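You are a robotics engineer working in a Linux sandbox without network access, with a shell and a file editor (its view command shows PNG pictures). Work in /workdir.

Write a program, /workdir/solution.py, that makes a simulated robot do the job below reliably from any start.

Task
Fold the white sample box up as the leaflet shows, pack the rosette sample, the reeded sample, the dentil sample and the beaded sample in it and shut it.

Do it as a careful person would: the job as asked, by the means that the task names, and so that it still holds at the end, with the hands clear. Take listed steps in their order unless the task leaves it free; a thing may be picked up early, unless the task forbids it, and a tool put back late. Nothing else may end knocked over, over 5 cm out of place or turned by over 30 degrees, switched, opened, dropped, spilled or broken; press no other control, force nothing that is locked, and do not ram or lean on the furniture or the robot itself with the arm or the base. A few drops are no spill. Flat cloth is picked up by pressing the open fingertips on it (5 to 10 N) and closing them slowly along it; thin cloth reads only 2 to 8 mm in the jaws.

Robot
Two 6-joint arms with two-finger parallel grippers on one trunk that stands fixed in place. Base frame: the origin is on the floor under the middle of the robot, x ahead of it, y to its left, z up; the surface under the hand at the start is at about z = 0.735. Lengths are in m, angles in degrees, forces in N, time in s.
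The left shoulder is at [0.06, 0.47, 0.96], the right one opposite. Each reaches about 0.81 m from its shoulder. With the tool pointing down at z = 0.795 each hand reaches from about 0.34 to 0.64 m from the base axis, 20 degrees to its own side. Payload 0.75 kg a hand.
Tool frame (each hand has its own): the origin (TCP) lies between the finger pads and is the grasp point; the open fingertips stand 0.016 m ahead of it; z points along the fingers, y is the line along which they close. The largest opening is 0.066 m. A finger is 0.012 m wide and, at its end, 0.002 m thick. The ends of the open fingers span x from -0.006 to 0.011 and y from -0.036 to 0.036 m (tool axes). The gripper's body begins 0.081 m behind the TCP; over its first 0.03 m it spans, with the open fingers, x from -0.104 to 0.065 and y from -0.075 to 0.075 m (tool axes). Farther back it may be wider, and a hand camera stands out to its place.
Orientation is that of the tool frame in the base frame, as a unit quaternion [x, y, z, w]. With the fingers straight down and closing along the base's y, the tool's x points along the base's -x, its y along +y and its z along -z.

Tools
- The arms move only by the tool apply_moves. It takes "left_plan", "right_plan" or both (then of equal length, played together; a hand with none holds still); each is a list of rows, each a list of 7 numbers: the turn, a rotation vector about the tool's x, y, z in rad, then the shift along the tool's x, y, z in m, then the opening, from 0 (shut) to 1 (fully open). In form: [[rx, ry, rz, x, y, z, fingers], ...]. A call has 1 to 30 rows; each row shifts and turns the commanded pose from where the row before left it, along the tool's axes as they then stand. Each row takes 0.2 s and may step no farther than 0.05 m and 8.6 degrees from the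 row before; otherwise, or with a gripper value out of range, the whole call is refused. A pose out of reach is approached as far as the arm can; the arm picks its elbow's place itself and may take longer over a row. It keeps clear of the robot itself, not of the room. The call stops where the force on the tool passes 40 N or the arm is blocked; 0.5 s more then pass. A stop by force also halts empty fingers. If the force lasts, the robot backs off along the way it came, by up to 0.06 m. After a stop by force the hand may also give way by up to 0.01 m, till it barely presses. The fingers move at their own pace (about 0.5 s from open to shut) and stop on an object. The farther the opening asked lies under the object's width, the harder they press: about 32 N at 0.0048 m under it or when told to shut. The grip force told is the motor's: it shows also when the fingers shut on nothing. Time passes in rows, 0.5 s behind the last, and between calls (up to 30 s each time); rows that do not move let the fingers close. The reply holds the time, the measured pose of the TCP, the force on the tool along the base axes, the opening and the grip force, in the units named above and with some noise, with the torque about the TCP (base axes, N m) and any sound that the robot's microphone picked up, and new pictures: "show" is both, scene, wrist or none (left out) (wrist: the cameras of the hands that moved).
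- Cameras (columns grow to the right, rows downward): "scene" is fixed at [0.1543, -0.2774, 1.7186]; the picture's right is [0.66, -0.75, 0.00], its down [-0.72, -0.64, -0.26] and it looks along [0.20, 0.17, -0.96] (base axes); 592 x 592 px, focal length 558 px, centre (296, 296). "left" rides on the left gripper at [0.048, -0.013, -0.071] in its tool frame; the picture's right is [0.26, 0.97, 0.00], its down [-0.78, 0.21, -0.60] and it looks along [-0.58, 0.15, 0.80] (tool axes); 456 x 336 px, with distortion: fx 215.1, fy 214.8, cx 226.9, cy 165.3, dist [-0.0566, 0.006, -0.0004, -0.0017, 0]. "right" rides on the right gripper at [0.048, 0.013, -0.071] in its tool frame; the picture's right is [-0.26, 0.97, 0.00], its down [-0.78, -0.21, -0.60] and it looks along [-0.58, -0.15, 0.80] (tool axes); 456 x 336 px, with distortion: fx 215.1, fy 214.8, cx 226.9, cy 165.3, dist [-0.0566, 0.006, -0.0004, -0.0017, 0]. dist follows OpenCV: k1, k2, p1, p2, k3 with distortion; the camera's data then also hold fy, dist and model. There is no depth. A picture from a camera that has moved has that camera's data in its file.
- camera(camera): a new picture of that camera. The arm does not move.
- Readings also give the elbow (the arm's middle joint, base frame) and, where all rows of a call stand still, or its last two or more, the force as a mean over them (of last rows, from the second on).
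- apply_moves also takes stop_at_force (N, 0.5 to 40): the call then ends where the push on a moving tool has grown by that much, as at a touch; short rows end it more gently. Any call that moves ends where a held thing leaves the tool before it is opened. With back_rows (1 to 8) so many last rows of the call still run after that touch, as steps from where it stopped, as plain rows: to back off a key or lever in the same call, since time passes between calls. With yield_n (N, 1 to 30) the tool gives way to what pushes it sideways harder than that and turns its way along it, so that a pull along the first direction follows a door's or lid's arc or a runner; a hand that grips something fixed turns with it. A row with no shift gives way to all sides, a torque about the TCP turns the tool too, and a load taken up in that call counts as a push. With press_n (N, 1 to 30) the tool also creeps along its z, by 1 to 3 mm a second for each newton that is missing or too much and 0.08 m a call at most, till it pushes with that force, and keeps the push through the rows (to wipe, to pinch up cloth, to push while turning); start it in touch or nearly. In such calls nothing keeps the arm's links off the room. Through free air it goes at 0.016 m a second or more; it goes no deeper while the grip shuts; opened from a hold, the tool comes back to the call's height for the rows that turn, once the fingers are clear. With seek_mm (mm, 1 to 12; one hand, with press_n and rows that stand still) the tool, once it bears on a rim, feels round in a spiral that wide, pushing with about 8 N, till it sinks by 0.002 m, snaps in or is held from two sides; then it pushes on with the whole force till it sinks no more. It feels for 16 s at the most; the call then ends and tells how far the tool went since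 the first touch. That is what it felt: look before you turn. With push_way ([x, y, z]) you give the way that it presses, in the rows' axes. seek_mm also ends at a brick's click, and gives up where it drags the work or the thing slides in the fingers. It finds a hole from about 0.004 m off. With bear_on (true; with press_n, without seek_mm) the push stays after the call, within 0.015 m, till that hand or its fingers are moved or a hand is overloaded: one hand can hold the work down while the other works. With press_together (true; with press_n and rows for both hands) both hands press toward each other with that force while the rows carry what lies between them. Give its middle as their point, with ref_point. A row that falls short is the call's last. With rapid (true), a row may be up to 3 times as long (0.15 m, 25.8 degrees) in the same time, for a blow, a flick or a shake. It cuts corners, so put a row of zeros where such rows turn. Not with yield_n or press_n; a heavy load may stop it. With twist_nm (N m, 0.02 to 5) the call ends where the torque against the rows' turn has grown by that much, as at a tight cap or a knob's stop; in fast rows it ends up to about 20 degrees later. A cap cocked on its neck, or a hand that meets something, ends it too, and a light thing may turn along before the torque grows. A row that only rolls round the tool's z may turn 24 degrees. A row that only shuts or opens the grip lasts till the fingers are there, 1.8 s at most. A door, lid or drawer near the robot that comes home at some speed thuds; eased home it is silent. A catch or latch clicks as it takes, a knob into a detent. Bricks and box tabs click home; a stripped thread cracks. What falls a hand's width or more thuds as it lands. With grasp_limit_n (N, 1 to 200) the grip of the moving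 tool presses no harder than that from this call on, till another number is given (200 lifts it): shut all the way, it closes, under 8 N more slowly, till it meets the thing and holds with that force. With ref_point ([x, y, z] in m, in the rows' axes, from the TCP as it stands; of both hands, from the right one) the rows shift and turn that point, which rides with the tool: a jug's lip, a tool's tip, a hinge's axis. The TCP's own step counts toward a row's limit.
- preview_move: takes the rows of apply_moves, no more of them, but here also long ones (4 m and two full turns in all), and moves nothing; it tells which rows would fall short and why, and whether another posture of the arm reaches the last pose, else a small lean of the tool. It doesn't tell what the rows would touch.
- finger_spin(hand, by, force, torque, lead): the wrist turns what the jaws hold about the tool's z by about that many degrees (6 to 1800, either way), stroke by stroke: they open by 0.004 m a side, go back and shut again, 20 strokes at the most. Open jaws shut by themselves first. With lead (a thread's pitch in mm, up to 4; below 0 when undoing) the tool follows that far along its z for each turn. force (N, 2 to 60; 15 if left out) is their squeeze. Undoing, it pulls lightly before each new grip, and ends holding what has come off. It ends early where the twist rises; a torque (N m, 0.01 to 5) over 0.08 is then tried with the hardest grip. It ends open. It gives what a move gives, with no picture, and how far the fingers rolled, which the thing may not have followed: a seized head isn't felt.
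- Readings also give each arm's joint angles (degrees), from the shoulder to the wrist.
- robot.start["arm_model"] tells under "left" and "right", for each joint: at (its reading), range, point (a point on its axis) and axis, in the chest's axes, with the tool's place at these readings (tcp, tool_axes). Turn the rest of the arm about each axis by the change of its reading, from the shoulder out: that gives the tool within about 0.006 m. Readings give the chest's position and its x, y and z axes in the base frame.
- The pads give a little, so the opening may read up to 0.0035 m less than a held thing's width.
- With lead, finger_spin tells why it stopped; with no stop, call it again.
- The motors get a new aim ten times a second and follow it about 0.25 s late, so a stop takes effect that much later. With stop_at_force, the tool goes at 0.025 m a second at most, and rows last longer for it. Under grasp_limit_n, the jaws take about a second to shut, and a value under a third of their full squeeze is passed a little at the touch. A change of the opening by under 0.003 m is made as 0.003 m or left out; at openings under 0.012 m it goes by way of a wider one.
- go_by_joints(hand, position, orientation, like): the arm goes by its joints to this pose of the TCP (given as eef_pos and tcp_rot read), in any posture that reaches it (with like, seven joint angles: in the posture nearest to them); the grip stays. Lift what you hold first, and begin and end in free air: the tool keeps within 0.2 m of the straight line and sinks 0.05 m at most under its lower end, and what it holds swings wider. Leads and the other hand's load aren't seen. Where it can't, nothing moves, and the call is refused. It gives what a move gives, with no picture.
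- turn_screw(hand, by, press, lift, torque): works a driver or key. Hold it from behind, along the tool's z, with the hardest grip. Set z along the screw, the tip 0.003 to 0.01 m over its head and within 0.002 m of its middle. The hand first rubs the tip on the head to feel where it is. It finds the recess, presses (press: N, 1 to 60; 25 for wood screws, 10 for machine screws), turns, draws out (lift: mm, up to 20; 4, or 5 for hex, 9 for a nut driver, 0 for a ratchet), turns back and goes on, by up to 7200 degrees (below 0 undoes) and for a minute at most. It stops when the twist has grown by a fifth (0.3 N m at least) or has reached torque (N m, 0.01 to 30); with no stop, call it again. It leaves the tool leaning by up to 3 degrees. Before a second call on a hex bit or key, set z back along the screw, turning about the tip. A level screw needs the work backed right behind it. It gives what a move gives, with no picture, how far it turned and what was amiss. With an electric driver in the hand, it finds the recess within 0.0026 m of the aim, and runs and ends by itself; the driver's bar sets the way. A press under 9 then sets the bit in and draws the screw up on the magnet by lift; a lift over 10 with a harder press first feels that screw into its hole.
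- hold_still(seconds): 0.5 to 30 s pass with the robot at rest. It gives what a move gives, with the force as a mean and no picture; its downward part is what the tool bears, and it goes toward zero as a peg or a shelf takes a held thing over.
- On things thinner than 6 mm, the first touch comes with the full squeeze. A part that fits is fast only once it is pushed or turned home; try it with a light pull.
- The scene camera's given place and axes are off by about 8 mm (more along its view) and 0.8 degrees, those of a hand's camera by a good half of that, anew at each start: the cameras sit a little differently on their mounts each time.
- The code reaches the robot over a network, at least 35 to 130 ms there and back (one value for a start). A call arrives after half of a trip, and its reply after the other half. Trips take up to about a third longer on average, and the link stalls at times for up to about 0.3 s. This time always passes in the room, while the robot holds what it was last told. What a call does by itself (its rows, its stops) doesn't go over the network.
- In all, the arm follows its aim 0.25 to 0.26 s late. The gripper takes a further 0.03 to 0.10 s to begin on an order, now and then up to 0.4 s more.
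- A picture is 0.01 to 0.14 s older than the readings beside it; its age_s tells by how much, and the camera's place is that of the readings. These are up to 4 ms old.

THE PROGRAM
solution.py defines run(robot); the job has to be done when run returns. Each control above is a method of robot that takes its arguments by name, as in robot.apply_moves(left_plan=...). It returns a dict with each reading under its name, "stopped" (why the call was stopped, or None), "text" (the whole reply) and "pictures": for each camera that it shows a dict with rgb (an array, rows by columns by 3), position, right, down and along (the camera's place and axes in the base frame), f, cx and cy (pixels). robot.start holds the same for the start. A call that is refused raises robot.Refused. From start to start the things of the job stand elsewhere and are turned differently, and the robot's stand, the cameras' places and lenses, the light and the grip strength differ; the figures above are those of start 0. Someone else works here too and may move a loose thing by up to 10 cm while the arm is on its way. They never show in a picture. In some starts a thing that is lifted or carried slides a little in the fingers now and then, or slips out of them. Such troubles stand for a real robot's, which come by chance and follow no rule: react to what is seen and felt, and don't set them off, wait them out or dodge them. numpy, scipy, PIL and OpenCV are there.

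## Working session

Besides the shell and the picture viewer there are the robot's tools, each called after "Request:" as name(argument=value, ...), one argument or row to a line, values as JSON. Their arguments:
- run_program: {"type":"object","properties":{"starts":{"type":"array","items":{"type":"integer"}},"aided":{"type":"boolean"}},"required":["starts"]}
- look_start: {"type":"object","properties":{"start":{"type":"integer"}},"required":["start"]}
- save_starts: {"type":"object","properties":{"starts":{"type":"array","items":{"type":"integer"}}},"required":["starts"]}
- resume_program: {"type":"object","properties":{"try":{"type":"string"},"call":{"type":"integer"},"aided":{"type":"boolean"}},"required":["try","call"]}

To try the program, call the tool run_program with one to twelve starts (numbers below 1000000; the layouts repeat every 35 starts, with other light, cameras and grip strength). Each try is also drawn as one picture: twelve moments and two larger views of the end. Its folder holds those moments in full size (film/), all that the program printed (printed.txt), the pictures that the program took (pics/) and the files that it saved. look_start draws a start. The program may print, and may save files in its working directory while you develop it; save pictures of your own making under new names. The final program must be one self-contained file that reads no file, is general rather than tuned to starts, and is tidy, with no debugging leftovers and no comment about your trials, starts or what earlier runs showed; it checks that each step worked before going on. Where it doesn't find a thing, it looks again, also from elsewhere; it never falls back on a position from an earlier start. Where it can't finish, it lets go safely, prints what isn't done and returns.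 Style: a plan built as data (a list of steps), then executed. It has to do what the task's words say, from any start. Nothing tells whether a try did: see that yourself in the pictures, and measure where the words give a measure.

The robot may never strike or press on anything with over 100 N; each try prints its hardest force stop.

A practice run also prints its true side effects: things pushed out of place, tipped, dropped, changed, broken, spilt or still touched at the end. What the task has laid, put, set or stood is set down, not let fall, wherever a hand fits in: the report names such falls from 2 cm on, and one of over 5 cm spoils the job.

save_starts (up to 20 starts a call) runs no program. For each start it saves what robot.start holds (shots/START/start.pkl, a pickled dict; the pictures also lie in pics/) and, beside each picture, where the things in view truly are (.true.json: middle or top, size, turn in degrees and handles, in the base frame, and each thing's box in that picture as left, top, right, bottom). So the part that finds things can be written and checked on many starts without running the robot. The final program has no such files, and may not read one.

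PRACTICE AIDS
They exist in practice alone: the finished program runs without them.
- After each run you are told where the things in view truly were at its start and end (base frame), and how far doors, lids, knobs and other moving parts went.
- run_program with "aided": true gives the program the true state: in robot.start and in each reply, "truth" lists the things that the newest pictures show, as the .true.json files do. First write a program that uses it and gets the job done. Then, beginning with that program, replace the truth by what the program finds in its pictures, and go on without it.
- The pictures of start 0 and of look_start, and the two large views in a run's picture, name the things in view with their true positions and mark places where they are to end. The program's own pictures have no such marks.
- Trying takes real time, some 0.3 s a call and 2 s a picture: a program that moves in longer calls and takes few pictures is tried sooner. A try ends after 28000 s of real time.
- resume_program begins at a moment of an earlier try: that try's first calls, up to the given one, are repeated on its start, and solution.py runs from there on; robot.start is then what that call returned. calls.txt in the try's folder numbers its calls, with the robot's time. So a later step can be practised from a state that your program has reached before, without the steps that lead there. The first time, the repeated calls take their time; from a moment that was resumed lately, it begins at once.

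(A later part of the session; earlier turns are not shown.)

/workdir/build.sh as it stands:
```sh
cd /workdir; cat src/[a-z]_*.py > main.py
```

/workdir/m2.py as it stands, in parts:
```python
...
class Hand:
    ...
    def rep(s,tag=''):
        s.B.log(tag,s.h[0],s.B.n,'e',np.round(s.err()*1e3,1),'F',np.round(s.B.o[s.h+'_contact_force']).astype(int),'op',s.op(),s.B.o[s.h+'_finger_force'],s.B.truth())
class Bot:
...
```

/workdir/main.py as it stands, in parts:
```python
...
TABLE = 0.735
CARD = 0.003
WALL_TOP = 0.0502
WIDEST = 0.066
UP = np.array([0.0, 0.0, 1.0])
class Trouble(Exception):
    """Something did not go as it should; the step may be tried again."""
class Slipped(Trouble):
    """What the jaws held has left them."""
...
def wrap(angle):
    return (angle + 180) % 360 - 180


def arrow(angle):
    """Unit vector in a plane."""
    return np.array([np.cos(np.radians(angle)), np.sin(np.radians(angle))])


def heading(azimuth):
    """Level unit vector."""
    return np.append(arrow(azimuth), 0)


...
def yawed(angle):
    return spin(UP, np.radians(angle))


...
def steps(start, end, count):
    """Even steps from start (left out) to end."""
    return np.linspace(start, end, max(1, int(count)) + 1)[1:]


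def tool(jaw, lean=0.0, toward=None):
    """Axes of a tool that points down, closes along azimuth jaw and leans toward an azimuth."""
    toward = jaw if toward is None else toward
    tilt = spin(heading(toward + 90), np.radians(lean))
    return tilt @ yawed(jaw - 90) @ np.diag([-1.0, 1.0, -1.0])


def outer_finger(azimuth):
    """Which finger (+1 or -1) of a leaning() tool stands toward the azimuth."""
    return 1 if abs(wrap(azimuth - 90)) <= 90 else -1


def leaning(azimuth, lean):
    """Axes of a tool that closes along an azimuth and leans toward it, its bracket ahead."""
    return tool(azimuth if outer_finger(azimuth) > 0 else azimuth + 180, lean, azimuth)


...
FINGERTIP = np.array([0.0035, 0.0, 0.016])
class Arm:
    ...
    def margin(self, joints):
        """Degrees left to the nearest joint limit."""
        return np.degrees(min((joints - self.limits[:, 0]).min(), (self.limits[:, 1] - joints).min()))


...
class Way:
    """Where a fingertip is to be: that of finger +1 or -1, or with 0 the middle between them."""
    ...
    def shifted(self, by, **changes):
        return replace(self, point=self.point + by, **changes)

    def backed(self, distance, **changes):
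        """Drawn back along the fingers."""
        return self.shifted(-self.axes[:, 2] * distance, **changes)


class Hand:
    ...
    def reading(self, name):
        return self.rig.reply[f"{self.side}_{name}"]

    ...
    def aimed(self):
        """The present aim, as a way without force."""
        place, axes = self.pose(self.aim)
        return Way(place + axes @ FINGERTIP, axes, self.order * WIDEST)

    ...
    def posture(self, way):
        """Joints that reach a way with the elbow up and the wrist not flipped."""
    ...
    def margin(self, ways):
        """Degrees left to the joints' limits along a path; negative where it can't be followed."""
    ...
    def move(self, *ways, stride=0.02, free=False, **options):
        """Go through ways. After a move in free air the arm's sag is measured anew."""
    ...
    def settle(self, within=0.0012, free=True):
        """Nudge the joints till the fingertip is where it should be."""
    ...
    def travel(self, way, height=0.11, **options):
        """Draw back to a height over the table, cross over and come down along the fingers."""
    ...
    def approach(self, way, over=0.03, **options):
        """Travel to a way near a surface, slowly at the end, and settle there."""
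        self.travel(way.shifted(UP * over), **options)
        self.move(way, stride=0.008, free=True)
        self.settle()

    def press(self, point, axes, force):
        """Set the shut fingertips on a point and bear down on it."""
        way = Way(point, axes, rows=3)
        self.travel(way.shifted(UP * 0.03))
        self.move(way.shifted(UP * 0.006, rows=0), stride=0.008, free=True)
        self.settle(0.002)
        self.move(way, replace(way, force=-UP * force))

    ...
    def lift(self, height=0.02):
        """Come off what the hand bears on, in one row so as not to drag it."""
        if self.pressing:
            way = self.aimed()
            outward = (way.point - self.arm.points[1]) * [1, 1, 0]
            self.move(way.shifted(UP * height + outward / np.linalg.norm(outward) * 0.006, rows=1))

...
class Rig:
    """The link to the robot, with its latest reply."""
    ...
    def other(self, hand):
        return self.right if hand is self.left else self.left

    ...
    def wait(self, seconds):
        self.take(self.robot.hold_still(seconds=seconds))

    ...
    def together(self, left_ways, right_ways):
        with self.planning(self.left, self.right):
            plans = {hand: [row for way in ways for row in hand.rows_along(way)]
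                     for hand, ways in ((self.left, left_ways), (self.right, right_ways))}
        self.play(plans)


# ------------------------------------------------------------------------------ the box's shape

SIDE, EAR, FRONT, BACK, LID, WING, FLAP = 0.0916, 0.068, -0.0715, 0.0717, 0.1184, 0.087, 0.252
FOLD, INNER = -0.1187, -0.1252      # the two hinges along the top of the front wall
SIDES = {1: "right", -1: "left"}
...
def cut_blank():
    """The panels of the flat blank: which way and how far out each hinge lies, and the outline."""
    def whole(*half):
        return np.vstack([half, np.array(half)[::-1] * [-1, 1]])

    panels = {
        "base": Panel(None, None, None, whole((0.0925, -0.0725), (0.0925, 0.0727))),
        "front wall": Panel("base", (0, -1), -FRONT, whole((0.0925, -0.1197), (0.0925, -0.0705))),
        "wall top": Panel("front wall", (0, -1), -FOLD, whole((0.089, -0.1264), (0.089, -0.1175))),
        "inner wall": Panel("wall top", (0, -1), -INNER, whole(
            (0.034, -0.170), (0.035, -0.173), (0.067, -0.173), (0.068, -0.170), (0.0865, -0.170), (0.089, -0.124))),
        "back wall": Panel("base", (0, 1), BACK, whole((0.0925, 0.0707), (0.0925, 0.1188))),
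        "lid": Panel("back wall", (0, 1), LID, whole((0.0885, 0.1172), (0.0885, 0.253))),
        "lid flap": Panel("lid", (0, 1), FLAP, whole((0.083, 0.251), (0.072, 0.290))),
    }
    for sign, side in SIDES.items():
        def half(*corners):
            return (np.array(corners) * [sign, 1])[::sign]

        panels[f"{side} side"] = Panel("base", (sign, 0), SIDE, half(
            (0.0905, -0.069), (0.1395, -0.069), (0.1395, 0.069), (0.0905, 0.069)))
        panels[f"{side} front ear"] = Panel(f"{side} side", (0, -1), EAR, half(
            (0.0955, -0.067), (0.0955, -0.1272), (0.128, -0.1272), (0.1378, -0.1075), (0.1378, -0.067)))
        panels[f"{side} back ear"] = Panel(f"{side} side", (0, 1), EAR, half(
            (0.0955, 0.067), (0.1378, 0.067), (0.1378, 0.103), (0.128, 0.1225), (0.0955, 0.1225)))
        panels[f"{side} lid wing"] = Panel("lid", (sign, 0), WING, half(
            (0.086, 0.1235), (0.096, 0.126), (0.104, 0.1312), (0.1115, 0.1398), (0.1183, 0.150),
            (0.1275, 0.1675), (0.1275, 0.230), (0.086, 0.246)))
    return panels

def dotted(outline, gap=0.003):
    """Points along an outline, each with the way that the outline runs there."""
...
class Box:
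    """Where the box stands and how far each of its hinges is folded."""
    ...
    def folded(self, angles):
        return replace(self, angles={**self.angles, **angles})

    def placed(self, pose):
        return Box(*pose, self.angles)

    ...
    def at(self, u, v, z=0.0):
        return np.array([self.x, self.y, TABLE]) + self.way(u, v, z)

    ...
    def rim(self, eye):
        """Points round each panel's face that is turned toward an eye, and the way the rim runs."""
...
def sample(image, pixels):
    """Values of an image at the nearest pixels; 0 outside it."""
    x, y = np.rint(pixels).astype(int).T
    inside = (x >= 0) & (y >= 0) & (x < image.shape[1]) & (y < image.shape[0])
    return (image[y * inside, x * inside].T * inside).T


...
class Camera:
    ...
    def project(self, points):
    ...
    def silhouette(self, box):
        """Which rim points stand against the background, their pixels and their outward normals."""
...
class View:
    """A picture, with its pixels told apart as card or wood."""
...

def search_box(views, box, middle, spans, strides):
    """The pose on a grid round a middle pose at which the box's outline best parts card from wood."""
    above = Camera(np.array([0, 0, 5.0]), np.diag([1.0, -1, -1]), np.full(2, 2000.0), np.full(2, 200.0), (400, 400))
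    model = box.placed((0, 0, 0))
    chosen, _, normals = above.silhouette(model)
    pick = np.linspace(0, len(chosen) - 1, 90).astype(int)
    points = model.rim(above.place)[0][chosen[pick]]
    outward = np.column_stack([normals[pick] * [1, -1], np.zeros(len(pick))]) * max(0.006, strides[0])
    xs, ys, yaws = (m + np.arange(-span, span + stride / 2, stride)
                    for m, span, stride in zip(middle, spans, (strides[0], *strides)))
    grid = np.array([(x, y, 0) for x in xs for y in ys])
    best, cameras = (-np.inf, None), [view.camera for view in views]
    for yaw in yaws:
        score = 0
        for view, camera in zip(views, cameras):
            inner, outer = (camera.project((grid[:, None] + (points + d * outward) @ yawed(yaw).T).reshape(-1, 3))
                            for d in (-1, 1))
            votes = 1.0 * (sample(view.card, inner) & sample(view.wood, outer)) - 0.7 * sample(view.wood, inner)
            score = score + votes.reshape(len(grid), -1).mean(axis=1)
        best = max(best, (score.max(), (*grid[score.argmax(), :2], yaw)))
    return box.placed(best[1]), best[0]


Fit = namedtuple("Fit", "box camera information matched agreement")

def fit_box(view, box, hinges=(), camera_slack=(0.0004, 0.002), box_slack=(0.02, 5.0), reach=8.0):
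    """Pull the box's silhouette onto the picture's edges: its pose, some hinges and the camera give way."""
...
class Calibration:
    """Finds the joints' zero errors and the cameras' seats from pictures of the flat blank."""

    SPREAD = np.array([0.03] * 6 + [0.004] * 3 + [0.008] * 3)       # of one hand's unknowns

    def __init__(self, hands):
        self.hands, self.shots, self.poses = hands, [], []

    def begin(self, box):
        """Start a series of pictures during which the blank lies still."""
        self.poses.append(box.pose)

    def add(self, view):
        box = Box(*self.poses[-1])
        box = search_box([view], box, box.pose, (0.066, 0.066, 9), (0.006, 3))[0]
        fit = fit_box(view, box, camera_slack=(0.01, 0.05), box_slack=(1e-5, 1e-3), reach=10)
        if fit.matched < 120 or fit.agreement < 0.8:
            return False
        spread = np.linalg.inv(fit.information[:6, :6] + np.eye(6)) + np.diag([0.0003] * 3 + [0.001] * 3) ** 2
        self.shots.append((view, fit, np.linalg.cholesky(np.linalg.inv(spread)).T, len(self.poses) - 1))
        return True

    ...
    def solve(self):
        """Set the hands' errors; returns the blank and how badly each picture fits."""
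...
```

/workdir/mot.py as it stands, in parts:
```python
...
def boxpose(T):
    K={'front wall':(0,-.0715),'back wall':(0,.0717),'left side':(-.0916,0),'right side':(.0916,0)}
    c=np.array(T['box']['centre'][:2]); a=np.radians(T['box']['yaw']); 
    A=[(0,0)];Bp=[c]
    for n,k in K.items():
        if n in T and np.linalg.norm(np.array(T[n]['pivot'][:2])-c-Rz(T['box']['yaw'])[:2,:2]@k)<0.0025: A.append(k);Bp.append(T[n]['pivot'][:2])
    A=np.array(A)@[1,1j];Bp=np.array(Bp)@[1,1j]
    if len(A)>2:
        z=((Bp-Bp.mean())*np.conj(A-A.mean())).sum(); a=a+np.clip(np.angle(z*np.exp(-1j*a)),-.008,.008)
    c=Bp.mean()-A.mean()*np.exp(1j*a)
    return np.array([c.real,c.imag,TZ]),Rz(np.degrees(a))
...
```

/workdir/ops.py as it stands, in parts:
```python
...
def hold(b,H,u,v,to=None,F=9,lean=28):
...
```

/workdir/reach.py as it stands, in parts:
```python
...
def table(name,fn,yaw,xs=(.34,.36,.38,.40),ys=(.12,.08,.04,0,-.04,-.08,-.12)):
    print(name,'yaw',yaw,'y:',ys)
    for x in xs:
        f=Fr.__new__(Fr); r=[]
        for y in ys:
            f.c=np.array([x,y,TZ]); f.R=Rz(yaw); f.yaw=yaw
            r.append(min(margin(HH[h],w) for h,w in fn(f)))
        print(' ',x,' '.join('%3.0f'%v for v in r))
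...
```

```bash
cd /workdir; python3 - <<'EOF'
s=open('src/c_vision.py').read()
a=s.index('def search_box'); b=s.index('Fit = namedtuple')
new='''def search(view, inside, outside, points, outward, middle, spans, strides):
    """The pose on a grid at which an outline best parts two kinds of pixels, and its score."""
    xs, ys, yaws = (m + np.arange(-span, span + stride / 2, stride)
                    for m, span, stride in zip(middle, (spans[0], *spans), (strides[0], *strides)))
    grid, camera, scores = np.array([(x, y, 0) for x in xs for y in ys]), view.camera, []
    for yaw in yaws:
        inner, outer = (camera.project((grid[:, None] + (points + d * outward) @ yawed(yaw).T).reshape(-1, 3))
                        for d in (-1, 1))
        votes = 1.0 * (sample(inside, inner) & sample(outside, outer)) - 0.7 * sample(outside, inner)
        scores.append(votes.reshape(len(grid), -1).mean(axis=1))
    scores = np.array(scores)
    turns, cells = np.nonzero(scores >= scores.max() - 0.02)
    poses, best = np.column_stack([grid[cells, :2], yaws[turns]]), scores[turns, cells].argmax()
    close = (np.abs(poses - poses[best]) < 4.5 * np.array([strides[0], *strides])).all(axis=1)
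    return poses[close].mean(axis=0), scores.max()


def search_box(view, box, spans, strides):
    """Look for the box, folded as it is, round where it was."""
    above = Camera(5 * UP, np.diag([1.0, -1, -1]), np.full(2, 2000.0), np.full(2, 200.0), (400, 400))
    model = box.placed((0, 0, 0))
    chosen, _, normals = above.silhouette(model)
    pick = np.linspace(0, len(chosen) - 1, 90).astype(int)
    outward = np.column_stack([normals[pick] * [1, -1], np.zeros(len(pick))]) * max(0.006, strides[0])
    pose, score = search(view, view.card, view.wood, model.rim(above.place)[0][chosen[pick]], outward,
                         box.pose, spans, strides)
    return box.placed(pose), score


def search_shape(view, inside, outside, size, rounded, middle, span, stride):
    """Look for the top of a block or a disc, first coarsely, then finely."""
    if rounded:
        outward = np.array([heading(a) for a in range(0, 360, 10)])
        points = outward * size[0] / 2
    else:
        corners = np.array([(1, -1), (1, 1), (-1, 1), (-1, -1)]) * size[:2] / 2
        points, ways = (np.pad(part, ((0, 0), (0, 1))) for part in dotted(corners, size[0] / 12))
        points, outward = points - ways * (points * ways).sum(axis=1, keepdims=True) * 0.25, np.cross(ways, UP)
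    points = points + UP * (TABLE + size[2])
    pose, _ = search(view, inside, outside, points, outward * stride, (*middle[:2], 0),
                     (span, 0 if rounded else 90), (stride, 10))
    return search(view, inside, outside, points, outward * stride * 0.45, pose,
                  (1.4 * stride, 0 if rounded else 12), (stride / 5, 1.5))


def find_tray(view, middle, span):
    dark = (view.colour[..., 0] < 0.55) & ~view.wood
    return search_shape(view, dark, view.wood, TRAY, False, middle, span, 0.012)


def find_sample(view, name, middle, span):
    """Each pixel counts as the sample, the table or the tray that it is nearest to in colour."""
    red, green, blue = np.moveaxis(np.log(view.colour), 2, 0)
    shade = np.dstack([green - red, blue - red, np.maximum(red, green)])
    colours = {**{key: kind.colour for key, kind in SAMPLES.items()}, **BACKGROUNDS}
    gaps = np.dstack([(((shade - colour) / [0.05, 0.1, 0.25]) ** 2).sum(axis=2) for colour in colours.values()])
    mask = (gaps.argmin(axis=2) == list(colours).index(name)).astype(np.uint8)
    mask = cv2.morphologyEx(cv2.medianBlur(mask, 3), cv2.MORPH_CLOSE, np.ones((7, 7), np.uint8)) > 0
    kind = SAMPLES[name]
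    return search_shape(view, mask, ~mask, kind.size + UP * TRAY_FLOOR, kind.rounded, middle, span, 0.006)


'''
open('src/c_vision.py','w').write(s[:a]+new+s[b:]+'''

def scan_hinge(view, box, hinge, angles):
    """The box with that angle of a hinge whose silhouette the picture bears out best."""
    camera, edges = view.camera, cKDTree(np.hstack([view.edges, view.normals * 5]))

    def support(candidate):
        _, pixels, normals = camera.silhouette(candidate)
        gaps = edges.query(np.hstack([pixels, normals * 5]), distance_upper_bound=4)[0]
        return np.maximum(0, 1 - gaps / 4).sum() - 0.5 * sample(view.wood, pixels - 2 * normals).sum()

    return max((box.folded({hinge: angle}) for angle in (box[hinge], *angles)), key=support)
''')
s=open('src/d_calib.py').read()
s=s.replace("search_box([view], box, box.pose, (0.066, 0.066, 9), (0.006, 3))","search_box(view, box, (0.066, 9), (0.006, 3))")
open('src/d_calib.py','w').write(s)
s=open('src/b_box.py').read()
s=s.replace('''

# ------------------------------------------------------------------------------ the box's shape
''','''

# -------------------------------------------------------------------------------- the things

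TRAY, TRAY_FLOOR = np.array([0.21, 0.20, 0.012]), 0.004
BLOCK, DISC = np.array([0.056, 0.036, 0.018]), np.array([0.044, 0.044, 0.017])

# A colour is: log of green over red, log of blue over red, log of brightness, all against the table's.
Sample = namedtuple("Sample", "size rounded colour slot")
SAMPLES = {
    "rosette": Sample(DISC, True, (0.19, 0.50, 0.38), (0.020, -0.029)),
    "reeded": Sample(BLOCK, False, (-0.05, 0.20, 0.2), (-0.005, 0.029)),
    "dentil": Sample(BLOCK, False, (0.02, -0.24, 0.3), (0.047, 0.029)),
    "beaded": Sample(BLOCK, False, (0.24, 0.61, 0.0), (-0.046, -0.024)),
}
BACKGROUNDS = {"table": (0.0, 0.0, 0.0), "tray": (0.22, 0.62, -0.75), "black": (0.2, 0.5, -1.8)}
''')
open('src/b_box.py','w').write(s)
EOF
cat > src/e_job.py <<'EOF'


# ------------------------------------------------------------------------------ looking, moving

FOR_SIDES = (0.318, 0.0, -90.0)     # where the box stands for each part of the work: x, y, yaw
FOR_FRONT = (0.35, -0.01, 0.0)
FOR_LID = (0.35, -0.06, 0.0)
ASIDE = (0.40, -0.50)               # where the tray waits meanwhile

CAMERA, GAZE = np.array([0.048, 0.0, -0.071]), np.array([-0.37, 0.0, 0.929])     # in the tool's axes
Hold = namedtuple("Hold", "u v force z lean bracket", defaults=(CARD, 28, 0))


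def stance(point, axes, distance):
    """The way from which a hand's camera sees a point clear of the fingers."""
    return Way(point + axes @ (FINGERTIP - CAMERA - GAZE * distance), axes, WIDEST)


class Bench:
    """What the robot knows of the things on the table, and how it looks at them and shifts them."""

    def __init__(self, robot):
        self.rig = Rig(robot)
        self.left, self.right = self.rig.left, self.rig.right
        self.calibration = Calibration([self.left, self.right])
        self.box, self.hold = Box(), None
        self.tray = self.tray_home = None

    @property
    def headroom(self):
        """Height over the table at which the fingers pass over the box."""
        return 0.21 if self.box["back wall"] > 10 and self.box["lid"] < 75 else 0.11

    def park(self):
        for hand in sorted((self.left, self.right), key=lambda hand: hand.pressing):
            hand.park(self.headroom)

    def scene(self):
        return View(self.rig.robot.camera(camera="scene")["pictures"]["scene"])

    def picture(self, hand, way=None):
        if way:
            hand.travel(way, self.headroom)
        self.rig.wait(0.5)
        return View(self.rig.robot.camera(camera=hand.side)["pictures"][hand.side], hand)

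    def view_of(self, hand, point, distance=0.33, leans=(33, 42, 52)):
        """A picture of a point, taken from the hand's own side."""
        ways = [stance(point, tool(90, lean, toward * hand.sign), distance) for lean in leans for toward in (50, 90)]
        return self.picture(hand, next((way for way in ways if hand.margin([way]) > 3), ways[-1]))

    def calibrate(self, count):
        """Take pictures of the flat blank from postures of all sorts, and fit the arms to them."""
        calibration, kept = self.calibration, len(self.calibration.shots)
        calibration.begin(self.box)
        for hand in (self.left, self.right):
            self.park()
            for way in self.postures(hand, count):
                if calibration.add(self.picture(hand, way)):
                    box, misfits = calibration.solve()
            if sum(shot[0].hand is hand for shot in calibration.shots[kept:]) < count // 2:
                misfits = np.full(kept + 1, np.inf)
                break
        self.park()
        if np.percentile(misfits[kept:], 80) > 40:
            del calibration.shots[kept:], calibration.poses[-1]
            raise Trouble("the pictures of the blank don't agree")
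        self.box = box

    def postures(self, hand, count):
        """Ways to look at the blank that differ as much as they can, in a short round."""
        ways = [stance(self.box.at(0, v), tool(jaw, lean, toward), distance)
                for jaw in range(0, 360, 45) for v, distance in ((-0.03, 0.25), (0.14, 0.25), (0.06, 0.42))
                for lean, toward in ((0, 0), (35, 90 * hand.sign), (30, 0), (30, 180), (25, -70 * hand.sign))]
        ways = [way for way in ways if way.point[2] > TABLE + 0.1 and way.point[0] > 0.2
                and way.point[1] * -hand.sign < 0.2 and (way.point - way.axes @ [0.1, 0, 0.13])[0] < 0.56
                and hand.margin([way]) > 6]
        if len(ways) < count:
            raise Trouble("the blank is out of the hand's sight")
        joints = np.array([hand.posture(way) for way in ways]) * [3, 3, 2, 1.5, 1.5, 0.8]
        gaps = np.linalg.norm(joints[:, None] - joints, axis=2)
        chosen = [gaps.sum(axis=1).argmin()]
        while len(chosen) < count:
            chosen.append(gaps[chosen].min(axis=0).argmax())
        tour = [chosen.pop(0)]
        while chosen:
            tour.append(chosen.pop(gaps[tour[-1], chosen].argmin()))
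        return [ways[i] for i in tour]

    def find_blank(self):
        box, score = search_box(self.scene(), Box(0.40, 0.10), (0.27, 180), (0.015, 6))
        if score < 0.3:
            box, score = search_box(self.view_of(self.left, np.array([0.36, 0.12, TABLE]), 0.45),
                                    Box(0.40, 0.10), (0.27, 180), (0.015, 6))
        if score < 0.3:
            raise Trouble("the blank is not to be seen")
        self.box = box

    def read_box(self, view, doubtful):
        """Fit the box to a picture; the doubtful hinges may stand at any angle in their ranges."""
        def fitted(box):
            box = fit_box(view, box).box
            for hinge, (low, high) in doubtful.items():
                box = scan_hinge(view, box, hinge, np.arange(low, high + 1, 3))
            return fit_box(view, box, list(doubtful), reach=5)

        fit = fitted(self.box)
        if fit.matched < 100 or fit.agreement < 0.8:
            moved = search_box(view, self.box, (0.14, 40), (0.01, 5))[0]
            fit = max(fit, fitted(moved), key=lambda fit: fit.matched * fit.agreement)
        return fit

    def look(self, hand, v=0.05, doubtful=None, z=0.0):
        """Bring the box's pose and its doubtful hinges up to date; look from elsewhere if need be."""
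        for shift, distance in ((0, 0.33), (0.06, 0.42), (-0.05, 0.36)):
            before = self.box
            fit = self.read_box(self.view_of(hand, before.at(0, v + shift, z), distance), doubtful or {})
            if fit.matched >= 60 and fit.agreement >= 0.65:
                self.box = fit.box
                if np.linalg.norm(fit.box.at(0, v) - before.at(0, v)) < 0.05:
                    return self.box
        self.park()
        box, score = search_box(self.scene(), self.box, (0.2, 90), (0.012, 6))
        if score > 0.3:
            self.box = box
        raise Trouble("the box is not where it was")

    def stage(self, station, worker, hold=None):
        """Have the box at a station, with the other hand holding it down or out of the way."""
        helper = self.rig.other(worker)
        if hold and hold == self.hold and helper.pressing:
            return
        if hold:
            self.park()
        else:
            helper.park(self.headroom)
        for _ in range(7):
            off = self.look(helper if hold else worker).pose - station
            if np.abs(off[:2]).max() < 0.014 and abs(wrap(off[2])) < 7:
                break
            self.park()
            (self.carry if max(self.box["left side"], self.box["right side"]) > 75 else self.slide)(station)
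            self.park()
        else:
            raise Trouble("the box can't be brought to its place")
        if hold:
            toward = 90 * helper.sign
            helper.press(self.box.at(hold.u, hold.v, hold.z), tool(90 + hold.bracket, hold.lean, toward), hold.force)
            self.hold = hold

    @staticmethod
    def drag(hand, start, end, axes):
        hand.press(start, axes, 6)
        hand.move(Way(end, axes, force=-UP * 6), stride=0.012)
        hand.lift()

    def slide(self, station):
        """Slide the flat blank under one fingertip, or turn it under two."""
        middle, goal = (box.at(0, 0.058, CARD) for box in (self.box, Box(*station)))
        turn = wrap(station[2] - self.box.yaw)
        if abs(turn) < 6 or np.linalg.norm(goal - middle) > 0.05:
            hand = self.left if middle[1] > -0.03 else self.right
            self.drag(hand, middle, goal, tool(90, 20, 110 * hand.sign))
            turn = 0
        else:
            sweep = np.clip(turn * 1.2, -80, 80)
            times = steps(0, 1, max(abs(sweep) / 5, np.linalg.norm(goal - middle) / 0.008))
            paths = [[Way(middle + (goal - middle) * t + hand.sign * 0.085 * heading(90 + sweep * (t - 0.5)),
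                          tool(90, 20, 110 * hand.sign), force=-UP * 6, rows=1) for t in (0, *times)]
                     for hand in (self.left, self.right)]
            for hand, path in zip((self.left, self.right), paths):
                hand.press(path[0].point, path[0].axes, 6)
            self.rig.together(*paths)
            self.left.lift()
            self.right.lift()
            turn = sweep / 1.2
        yaw = self.box.yaw + turn
        self.box = self.box.placed((*(goal - 0.058 * heading(yaw + 90))[:2], yaw))

    def carry(self, station):
        """Take the box by a standing side and slide it over the table."""
        change = np.append(station[:2] - self.box.pose[:2], wrap(station[2] - self.box.yaw))
        times = steps(0, 1, max(3, abs(change[2]) / 5, np.linalg.norm(change[:2]) / 0.007))
        boxes = [self.box.placed(self.box.pose + change * [min(1, t / 0.6), min(1, t / 0.6), t]) for t in (0, *times)]
        options = [(hand, [Way(box.at(sign * 0.0925, v, 0.028), tool(box.yaw + jaw), rows=1) for box in boxes])
                   for hand in (self.right, self.left) for sign, side in SIDES.items()
                   for v in (0, -0.03, 0.03) for jaw in (0, 180) if self.box[f"{side} side"] > 75]
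        hand, path = max(options, key=lambda option: min(15, option[0].margin(option[1][::3] + option[1][-1:])))
        self.grip(hand, path[0], 0.03, 0.035, 10)
        hand.move(*path[1:])
        hand.settle(0.0015, free=False)
        self.box = boxes[-1]
        self.let_go(hand, path[-1], 0.016, 0.04)

    def grip(self, hand, way, opening, back, force, width=CARD):
        """Come along the fingers to a way and shut them on what is there."""
        ready = replace(way, opening=opening, rows=0)
        hand.travel(ready.backed(back), self.headroom, grasp_limit_n=force)
        hand.move(ready, stride=0.011, free=True)
        hand.settle(0.0015)
        hand.move(replace(way, rows=1))
        if hand.reading("finger_force") < 3:
            self.rig.wait(1)
        self.check_grip(hand, width)

    @staticmethod
    def check_grip(hand, width=CARD):
        if not max(0.0008, width - 0.005) < hand.opening < width + 0.004:
            raise Slipped(f"the jaws read {hand.opening * 1000:.0f} mm in place of {width * 1000:.0f}")

    @staticmethod
    def let_go(hand, way, opening, back):
        hand.extra = np.zeros(6)
        with suppress(Slipped):
            hand.move(replace(way, opening=opening, squeeze=False, rows=2))
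        hand.move(way.backed(back, opening=opening, squeeze=False, rows=3))

    def look_for_tray(self):
        if self.tray is None:
            self.tray = find_tray(self.scene(), (0.42, -0.2), 0.22)[0]
        for distance, span in ((0.33, 0.15), (0.45, 0.28), (0.33, 0.15)):
            pose, score = find_tray(self.view_of(self.right, np.append(self.tray[:2], TABLE), distance), self.tray, span)
            if score > 0.5:
                near, self.tray = np.linalg.norm(pose[:2] - self.tray[:2]) < 0.06, pose
                if near:
                    return pose
        self.tray = None
        raise Trouble("the tray is not to be seen")

    def move_tray(self, goal):
        """Draw the tray along with a fingertip set in its middle."""
        for _ in range(3):
            pose = self.look_for_tray()
            if np.linalg.norm(pose[:2] - goal[:2]) < 0.015:
                return
            self.tray = np.append(goal[:2], pose[2])
            self.drag(self.right, *(np.append(end[:2], TABLE + TRAY_FLOOR) for end in (pose, goal)), tool(120))
        raise Trouble("the tray doesn't follow the finger")
EOF
cat > src/f_fold.py <<'EOF'


# -------------------------------------------------------------------------------------- the job

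def on_lid(wall, lid, along, off=0.0):
    """Point (v, z) so far along the lid from its hinge and so far off its middle plane, inward."""
    return (np.array([BACK, CARD / 2]) + (LID - BACK) * arrow(wall)
            + along * arrow(wall + lid) + off * arrow(wall + lid + 90))


def on_flap(wall, lid, flap, along, off=0.0):
    total = wall + lid + flap
    return on_lid(wall, lid, FLAP - LID) + along * arrow(total) + off * arrow(total + 90)


def on_inner_wall(wall, curl, along):
    """Point (v, z) on the outer face of the inner wall as it curls over, and which way that wall points."""
    front = 180 - wall
    top = front - min(90, max(0, curl - 18) / 2 * (1 + max(0, curl - 120) / 540))
    hinge = np.array([FRONT, CARD / 2]) + (FRONT - FOLD) * arrow(front) + (FOLD - INNER) * arrow(top)
    return hinge + along * arrow(front - curl) + CARD / 2 * arrow(front - curl + 90), front - curl


def between(keys, count):
    """Even steps from each row of keys to the next; count tells how many for a pair."""
    keys = np.array(keys, float)
    return [[start + (end - start) * t for t in steps(0, 1, count(start, end))] for start, end in zip(keys, keys[1:])]


class Job(Bench):
    """The steps of the job. Each looks first, does what is left to do and checks it."""

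    def survey(self):
        self.park()
        self.find_blank()
        self.calibrate(7)

    def clear_bench(self):
        self.left.park()
        if self.tray_home is None:
            self.tray_home = self.look_for_tray()
        self.move_tray(ASIDE)

    def lay_blank(self):
        self.stage(FOR_SIDES, self.left)
        self.calibrate(8)

    def pinch_up(self, hand, hinge, edge, outward, width):
        """Start a flat panel's fold: one finger stands behind its crease, the other lifts its edge."""
        azimuth = self.box.yaw + outward
        out, inner = heading(azimuth), -outer_finger(azimuth)
        wide = width + 0.014
        level = np.degrees(0.0021 / wide)
        way = Way(self.box.at(*edge, CARD) - out * (width + 0.008), leaning(azimuth, level), wide, inner)
        hand.travel(way.shifted(UP * 0.03), grasp_limit_n=14)
        hand.move(way.shifted(UP * 0.005), stride=0.008, free=True)
        hand.settle(0.001)
        hand.move(replace(way, rows=3), replace(way, force=-UP * 4, rows=2))
        way = way.shifted(out * 0.006, opening=width + 0.002, force=-UP * 4, rows=4)
        hand.move(way)
        way = replace(way, force=-UP * 10, rows=2)
        hand.move(way)
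        way = replace(way, squeeze=True, rows=4)
        hand.move(way)
        for leans in np.array_split(steps(level, -42, 15), 3):
            hand.move(*(replace(way, axes=leaning(azimuth, lean), rows=1) for lean in leans))
        way = replace(way, axes=leaning(azimuth, -42), force=np.zeros(3), rows=2)
        hand.move(way)
        hand.order = hand.opening / WIDEST
        way = replace(way, opening=width + 0.008, squeeze=False, rows=1)
        for free in (way, way.shifted(UP * 0.003, rows=2), way.shifted(UP * 0.03 - out * 0.015, axes=leaning(azimuth, -32), rows=3)):
            with suppress(Slipped):
                hand.move(free)
        self.box = self.box.folded({hinge: 18})

    def start_fold(self, station, hand, hinge, edge, outward, width):
        """Pinch a panel up till its edge stands high enough for a finger to get under it."""
        self.stage(station, hand)
        for _ in range(4):
            if self.look(hand, edge[1] * 0.7, {hinge: (0, 60)})[hinge] > 9:
                return
            self.pinch_up(hand, hinge, edge, outward, width)
        raise Trouble(f"the {hinge} stays flat")

    def start_side(self, sign):
        self.start_fold(FOR_SIDES, self.right if sign > 0 else self.left, f"{SIDES[sign]} side",
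                        (sign * 0.1395, 0), 90 - 90 * sign, 0.048)

    def fold_side(self, sign):
        """Get a finger under a side and sweep it well past upright, since the card springs back."""
        hand, hinge = self.right if sign > 0 else self.left, f"{SIDES[sign]} side"
        self.stage(FOR_SIDES, hand, Hold(0, 0, 9))
        box = self.look(hand, 0, {hinge: (0, 100)})
        toward = 90 * hand.sign

        def way(angle, radius=0.038, push=0.0):
            u, z = radius * arrow(angle) - CARD / 2 * arrow(angle + 90)
            across, up = arrow(angle + 90) * push
            return Way(box.at(sign * (SIDE + u), 0, CARD / 2 + z), leaning(toward, 44), 0.02, outer_finger(toward),
                       box.way(sign * across, 0, up), 1)

        hand.approach(way(0, 0.06).shifted(UP * 0.008, rows=0), 0.026)
        hand.move(way(0, 0.04).shifted(UP * 0.0055, rows=4))
        hand.move(*(way(angle, push=2.5) for angle in np.linspace(16, 144, 25)))
        hand.settle(0.0015, free=False)
        self.rig.wait(12)
        hand.extra = np.zeros(6)
        hand.move(*(way(angle) for angle in steps(144, 72, 7)), replace(way(72, 0.068), rows=3))
        self.box = box.folded({hinge: 88})
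        angle = self.look(hand, 0, {hinge: (0, 110)})[hinge]
        if angle < 80:
            raise Trouble(f"the {hinge} stands at {angle:.0f} degrees")
        self.box = self.box.folded({f"{SIDES[sign]} {end} ear": -8 for end in ("front", "back")})

    def roll_panel(self, hand, way, start, top, force, back=0.04, seconds=12):
        """Take a free panel by its faces, swing it round its crease, hold it there and ease it back."""
        self.grip(hand, way(start), 0.04, back, force)
        hand.move(*(way(angle) for angle in steps(start, top, (top - start) / 6.3)))
        self.check_grip(hand)
        self.rig.wait(seconds)
        hand.move(*(way(angle) for angle in steps(top, 0.6 * top, 8)))
        self.check_grip(hand)
        self.let_go(hand, way(0.6 * top), 0.016, back + 0.005)

    def fold_ear(self, sign, end):
        hand, hinge = self.left if end > 0 else self.right, f"{SIDES[sign]} {'back' if end > 0 else 'front'} ear"
        self.stage(FOR_FRONT, hand, Hold(0, -0.145 if end > 0 else 0.15, 8))
        box = self.look(hand, 0.07 * end)

        def way(angle, jaw):
            azimuth = box.yaw + end * (90 + sign * angle)
            return Way(box.at(sign * SIDE, end * EAR, 0.031) + heading(azimuth) * 0.036, tool(azimuth + jaw), rows=1)

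        jaw = max((90, -90), key=lambda jaw: min(20, hand.margin([way(a, jaw) for a in range(-10, 147, 12)])) - jaw / 90)
        self.roll_panel(hand, lambda angle: way(angle, jaw), box[hinge], 146, 8, 0.035)
        self.box = box.folded({hinge: 87})

    def start_front(self):
        self.start_fold(FOR_FRONT, self.right, "inner wall", (0, -0.170), -90, 0.045)

    def roll_front(self):
        """One finger rolls the inner wall up and over the ears; the other comes to back the front wall."""
        hand, u = self.right, 0.025
        self.stage(FOR_FRONT, hand, Hold(-0.045, 0.005, 12, bracket=180))
        box = self.look(hand, -0.05)
        toward = box.yaw - 90
        outer = outer_finger(toward)

        def way(wall, curl):
            (tip, points), lean, opening = on_inner_wall(wall, curl, 0.03), 45, 0
            if points > 117:
                tip = on_inner_wall(wall, curl, 0.045)[0] - 0.015 * arrow(117)
            tip = np.maximum(tip - 0.002 * arrow(lean) * np.clip(points / 90, 0, 1), [-1, 0.004])
            if points < 70:
                normal = arrow(270 - wall)
                span = tip - (np.array([FRONT, CARD / 2]) + 0.024 * arrow(180 - wall) + CARD / 2 * normal)
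                lean = np.clip(np.degrees(np.arctan2(span[1], span[0])), 0, 45)
                opening = min(span @ normal / (arrow(lean) @ normal), (70 - points) * 0.001)
            return Way(box.at(u, *tip), leaning(toward, lean), opening, -outer, box.way(0, *arrow(points + 90)) * -2, 1)

        edge = Way(box.at(u, on_inner_wall(0, 18, 0.045)[0][0], 0.004), leaning(toward, 45))
        hand.approach(edge.shifted(box.way(0, -0.012, 0.003)), 0.027, grasp_limit_n=30)
        hand.move(edge.shifted(box.way(0, 0.005), rows=4))
        keys = [(0, 18), (12, 30), (30, 50), (55, 80), (70, 98), (90, 105), (90, 135), (90, 160)]
        for part in between(keys, lambda start, end: 12):
            hand.move(*(way(*key) for key in part))
        self.box = box.folded({"front wall": 90, "wall top": 90, "inner wall": 90,
                               **{f"{side} front ear": 90 for side in SIDES.values()}})
        astride = Way(box.at(u, FRONT - CARD / 2, 0.022), leaning(toward, 0), 0.026, outer, rows=2)
        hand.move(astride, grasp_limit_n=200)
        low = astride.shifted(-UP * 0.013, force=-UP * 3, rows=5)
        hand.move(low)
        hand.move(replace(low, opening=0.018, force=np.zeros(3), rows=2),
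                  replace(low, opening=0.0095, force=np.zeros(3), squeeze=True, rows=4))
        self.rig.wait(3)
        self.check_grip(hand, 0.0095)
        self.let_go(hand, Way(box.at(u, -0.068, 0.01), astride.axes), 0.03, 0.06)

    def lock_front(self):
        """Press the top of the double wall till its tabs click into the base."""
        hand = self.right
        self.stage(FOR_FRONT, hand, Hold(-0.045, 0.005, 12, bracket=180))
        for u in (0.0, 0.05, -0.02):
            if self.rig.clicks >= 2:
                break
            hand.press(self.box.at(u, -0.0665, 0.0515), tool(self.box.yaw + 180), 10)
            hand.lift()
        if self.look(hand, 0.05, {"front wall": (0, 99)})["front wall"] < 80 or self.rig.clicks < 2:
            raise Trouble("the tabs have not clicked home")
        self.box = self.box.folded({"front wall": 90})

    def start_flap(self):
        self.start_fold(FOR_LID, self.left, "lid flap", (0, 0.290), 90, 0.038)

    def under_lid(self, tip, lean, push, wall_and_lid):
        """Shut fingers that push the lid from behind, at a point (v, z)."""
        return Way(self.box.at(0, *tip), leaning(self.box.yaw + 90, lean), rows=1,
                   force=self.box.way(0, *arrow(wall_and_lid + 90)) * push)

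    def raise_back(self):
        """Get under the flap and lift the lid till the back wall is upright; it sinks half way back."""
        hand = self.left
        self.stage(FOR_LID, hand, Hold(0, -0.01, 10))
        box = self.look(hand, 0.15)

        def way(wall, lid, flap, lean, depth, push=1.5):
            tip = on_flap(wall, lid, flap, 0.038, -0.0035) - depth * arrow(max(wall + lid + flap, 108 - lean))
            return self.under_lid(np.maximum(tip, [0, 0.004]), lean, push, wall + lid)

        hand.approach(replace(self.under_lid((0.302, 0.007), 45, 0, 0), rows=0), 0.027, grasp_limit_n=30)
        hand.move(replace(self.under_lid((0.285, 0.004), 45, 0, 0), rows=4))
        keys = [(0, 0, 18, 45, 0.006), (2, 2, 22, 45, 0.014), (8, 5, 24, 55, 0.024), (20, 7, 24, 62, 0.026),
                (50, 8, 22, 62, 0.024), (88, 9, 22, 55, 0.022)]
        self.box = box.folded({"back wall": 43, "lid flap": 22})
        for part in between(keys, lambda start, end: max(5, (end - start)[:2].sum() / 2)):
            hand.move(*(way(*key) for key in part))
        self.rig.wait(10)
        hand.move(*(way(*key, push=0) for key in between([keys[-1], (35, 0, 18, 62, 0.02)], lambda *_: 16)[0]))
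        hand.move(hand.aimed().backed(0.05))
        if self.look_at_lid()["back wall"] < 30:
            raise Trouble("the back wall has stayed down")

    def look_at_lid(self, *doubtful):
        ranges = {"back wall": (0, 70), "lid flap": (-25, 95), **{hinge: (0, 105) for hinge in doubtful}}
        return self.look(self.left, 0.15, ranges, z=0.08)

    def fold_wing(self, sign):
        hand, hinge = self.left, f"{SIDES[sign]} lid wing"
        self.stage(FOR_LID, hand, Hold(0, -0.01, 10))
        for top in (162, 166, None):
            box = self.look_at_lid(hinge)
            if box[hinge] > 85:
                return
            if not top:
                raise Trouble(f"the {hinge} stands at {box[hinge]:.0f} degrees")
            slope = box["back wall"] + box["lid"]
            along, inward, outward = box.way(0, *arrow(slope)), box.way(0, *arrow(slope + 90)), box.way(sign, 0)
            crease = box.at(sign * WING, *on_lid(box["back wall"], box["lid"], 0.221 - LID))

            def way(angle, jaw):
                radial, normal = (arrow(a) @ [outward, inward] for a in (angle, angle + 90))
                fingers = -(arrow(8) @ [along, radial])
                return Way(crease + radial * 0.037, np.column_stack([np.cross(normal * jaw, fingers), normal * jaw, fingers]), rows=1)

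            jaw = max((1, -1), key=lambda jaw: hand.margin([way(angle, jaw) for angle in range(0, top + 1, 11)]))
            self.roll_panel(hand, lambda angle: way(angle, jaw), box[hinge], top, 30)
            self.box = box.folded({hinge: 88})

    def fold_flap(self):
        """The flap is left short of square, so that it will press on the front wall and hold the lid."""
        hand = self.left
        self.stage(FOR_LID, hand, Hold(0, -0.01, 10))
        for top in (101, 104, None):
            box = self.look_at_lid()
            start = box["lid flap"]
            if start > 52:
                return
            if not top:
                raise Trouble(f"the lid flap stands at {start:.0f} degrees")

            def way(flap):
                wall = box["back wall"] - 10 * np.clip((flap - start) / (top - start), 0, 1)
                return Way(box.at(0, *on_flap(wall, box["lid"], flap, 0.024)),
                           leaning(box.yaw + 90, 90 - wall - box["lid"] - flap), rows=1)

            self.roll_panel(hand, way, start, top, 10, seconds=8)
            self.box = box.folded({"lid flap": 59, "back wall": box["back wall"] - 7})

    def look_for_sample(self, name):
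        """Find a sample on the tray or near it, then look at it from straight above."""
        tray, box = np.append(self.tray[:2], TABLE), self.box.at(0, 0)
        for point, distance in ((tray, 0.3), (tray, 0.42), ((tray + box) / 2, 0.4), (box - [0, 0.12, 0], 0.36)):
            view = self.view_of(self.right, point, distance, (22, 33, 42))
            pose, score = find_sample(view, name, point, 0.2)
            if score > 0.5:
                above = stance(np.append(pose[:2], TABLE), tool(90, 22, 0), 0.23)
                pose, score = find_sample(self.picture(self.right, above), name, pose, 0.03)
                if score > 0.6:
                    return pose
        raise Trouble(f"the {name} sample is not to be seen")

    def pack(self, name):
        hand, kind = self.right, SAMPLES[name]
        self.stage(FOR_LID, hand)
        width, height = kind.size[1], 0.004
        slot = Way(self.box.at(*kind.slot, CARD + height), tool(self.box.yaw + 180))
        pose = self.look_for_sample(name)
        jaw = 150 if kind.rounded else 135 + wrap(2 * (pose[2] + 90 - 135)) / 2
        way = Way(np.append(pose[:2], TABLE + TRAY_FLOOR + height), tool(jaw))
        self.grip(hand, way, width + 0.02, 0.035, 20, width)
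        low = way.shifted(UP * 0.026)
        near = slot.shifted(self.box.way(0, -0.14 - kind.slot[1], 0.027))
        hand.move(low, near, stride=0.03, free=True)
        self.check_grip(hand, width)
        hand.move(near.shifted(UP * 0.035), slot.shifted(UP * 0.062), free=True)
        hand.settle()
        self.check_grip(hand, width)
        hand.move(slot.shifted(UP * 0.006), stride=0.012, free=True)
        hand.settle()
        hand.move(replace(slot, rows=3), replace(slot, force=-UP * 2, rows=2))
        self.check_grip(hand, width)
        self.let_go(hand, slot, width + 0.008, 0.065)

    def on_top(self, wall, lid, push=2.0, off=0.0):
        """One finger on the lid; as that comes down, the other one moves to stand behind the back wall."""
        total = wall + lid
        lean, opening = np.interp(total, [25, 50, 100, 125], [66, 62, 52, 45]), 0
        tip = on_lid(wall, lid, 0.05, -CARD / 2 - off) + 0.002 * arrow(-lean) * np.clip((170 - total) / 80, 0, 1)
        if total > 118:
            behind = BACK + 0.0025 - tip[0]
            lean = min(lean, np.degrees(np.arctan2(tip[1] - 0.032, behind)))
            opening = min(behind / arrow(lean)[0], (total - 118) * 0.0022)
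        return replace(self.under_lid(tip, lean, push, total), opening=opening, finger=-outer_finger(self.box.yaw + 90))

    def lower_lid(self, *keys, push=2.0, stride=2.5):
        for part in between(keys, lambda start, end: (end - start).sum() / stride):
            self.left.move(*(self.on_top(*key, push) for key in part))

    def shut(self):
        left, right = self.left, self.right
        self.stage(FOR_LID, left, Hold(0, -0.070, 8, WALL_TOP, 50))
        wall = self.look_at_lid()["back wall"] - 3
        box = self.box

        def scoop(wall, lid, lean):
            tip = on_lid(wall, lid, 0.135, -0.0035) - 0.02 * arrow(max(wall + lid, 108 - lean))
            return self.under_lid(tip, lean, 1.5, wall + lid)

        first = replace(scoop(wall, 0, 60), force=np.zeros(3), rows=0)
        left.travel(first.shifted(box.way(0, 0.06)), self.headroom, grasp_limit_n=200)
        left.move(first, stride=0.012, free=True)
        left.settle(0.002)
        left.move(*(scoop(*key) for key in between([(wall, 0, 60), (55, 3, 62)], lambda a, b: (b - a)[0] / 2)[0]),
                  replace(self.on_top(55, 3), rows=6))
        self.lower_lid((55, 3), (70, 4), (89, 15), (89, 40), (89, 60))
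        axes = leaning(box.yaw - 90, 45)

        def tuck(lid, flap, push=3.0):
            return Way(box.at(0, *on_flap(90, lid, flap, 0.03, -0.0035)), axes, rows=1,
                       force=box.way(0, *arrow(lid - 90)) * push)

        right.lift(0.01)
        right.move(Way(box.at(0, -0.11, 0.066), axes, rows=3), Way(box.at(0, -0.115, 0.095), axes, rows=3))
        self.lower_lid((89, 60), (89, 68))
        right.move(replace(tuck(68, 38, 0), rows=4), free=True)
        right.settle(0.0015)
        right.move(*(tuck(np.interp(flap, [60, 104], [68, 73]), flap, np.interp(flap, [50, 70], [0, 3]))
                     for flap in steps(38, 104, 15)))
        self.rig.together([self.on_top(89, lid) for lid in steps(68, 79, 8)],
                          [tuck(73, 104).shifted(-UP * z) for z in steps(0, 0.002, 8)])
        right.move(Way(box.at(0, -0.075, 0.06), axes, rows=3), Way(box.at(0, -0.12, 0.09), axes, rows=3))
        self.lower_lid((89, 79), (90, 89), push=4, stride=1)
        self.rig.wait(12)
        left.move(self.on_top(90, 89, 0, 0.004).shifted(box.way(0, 0.004), rows=2))
        left.move(left.aimed().shifted(UP * 0.05))
        self.box = box.folded({"back wall": 89, "lid": 92, "lid flap": 88})
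        self.park()
        self.rig.wait(5)
        if self.look(right, 0, {"lid": (30, 96)}, z=0.04)["lid"] < 84:
            raise Trouble("the lid has sprung open")

    def push_box_away(self):
        """Push the shut box along by its front till the tray's place is free."""
        hand = self.right
        self.left.park()
        for _ in range(3):
            box = self.look(hand, 0, z=0.04)
            way = self.tray_home[1] + 0.16 - box.at(0, FRONT)[1]
            if way < 0.01:
                return
            start = Way(box.at(0, FRONT - 0.014, 0.02), tool(box.yaw + 180, 35, box.yaw - 90), WIDEST)
            hand.approach(start)
            hand.move(start.shifted(box.way(0, way + 0.008)), stride=0.01)
            self.box = box.placed(box.pose + box.way(0, way))
        raise Trouble("the box is in the tray's way")

    def return_tray(self):
        self.move_tray(self.tray_home)

    def recover(self):
        """Open on whatever is held, draw back along the fingers and park."""
        for hand in sorted((self.left, self.right), key=lambda hand: hand.pressing):
            with suppress(Trouble, self.rig.robot.Refused):
                if not hand.parked and not hand.pressing and hand.opening > 0.0008:
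                    self.let_go(hand, hand.aimed(), min(WIDEST, hand.opening + 0.012), 0.02)
            with suppress(Trouble, self.rig.robot.Refused):
                hand.park(self.headroom)


Step = namedtuple("Step", "name action arguments", defaults=((),))

PLAN = [
    Step("find the blank and calibrate the arms", Job.survey),
    Step("draw the tray aside", Job.clear_bench),
    Step("lay the blank between the arms", Job.lay_blank),
    Step("start the left side", Job.start_side, (-1,)),
    Step("start the right side", Job.start_side, (1,)),
    Step("fold up the left side", Job.fold_side, (-1,)),
    Step("fold up the right side", Job.fold_side, (1,)),
    Step("fold in the right front ear", Job.fold_ear, (1, -1)),
    Step("fold in the left front ear", Job.fold_ear, (-1, -1)),
    Step("fold in the right back ear", Job.fold_ear, (1, 1)),
    Step("fold in the left back ear", Job.fold_ear, (-1, 1)),
    Step("start the front wall", Job.start_front),
    Step("roll the front wall up and over", Job.roll_front),
    Step("lock the front wall's tabs", Job.lock_front),
    Step("get at the lid's edge", Job.start_flap),
    Step("raise the back wall", Job.raise_back),
    Step("fold the right wing", Job.fold_wing, (1,)),
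    Step("fold the left wing", Job.fold_wing, (-1,)),
    Step("fold the lid's flap", Job.fold_flap),
    *(Step(f"pack the {name} sample", Job.pack, (name,)) for name in SAMPLES),
    Step("shut the box", Job.shut),
    Step("make room for the tray", Job.push_box_away),
    Step("put the tray back", Job.return_tray),
]


def attempt(job, step, tries=3):
    for _ in range(tries):
        try:
            step.action(job, *step.arguments)
            return True
        except (Trouble, job.rig.robot.Refused) as trouble:
            print(f"{step.name}: {trouble}")
            job.recover()
    return False


def run(robot):
    job = Job(robot)
    for number, step in enumerate(PLAN):
        if not attempt(job, step):
            print("Not done:", "; ".join(step.name for step in PLAN[number:]))
            return
    job.park()
    print("The box is folded, packed and shut.")
EOF
sh build.sh; python3 -c "import main"; wc -l main.py
```

```text
1451 main.py
```

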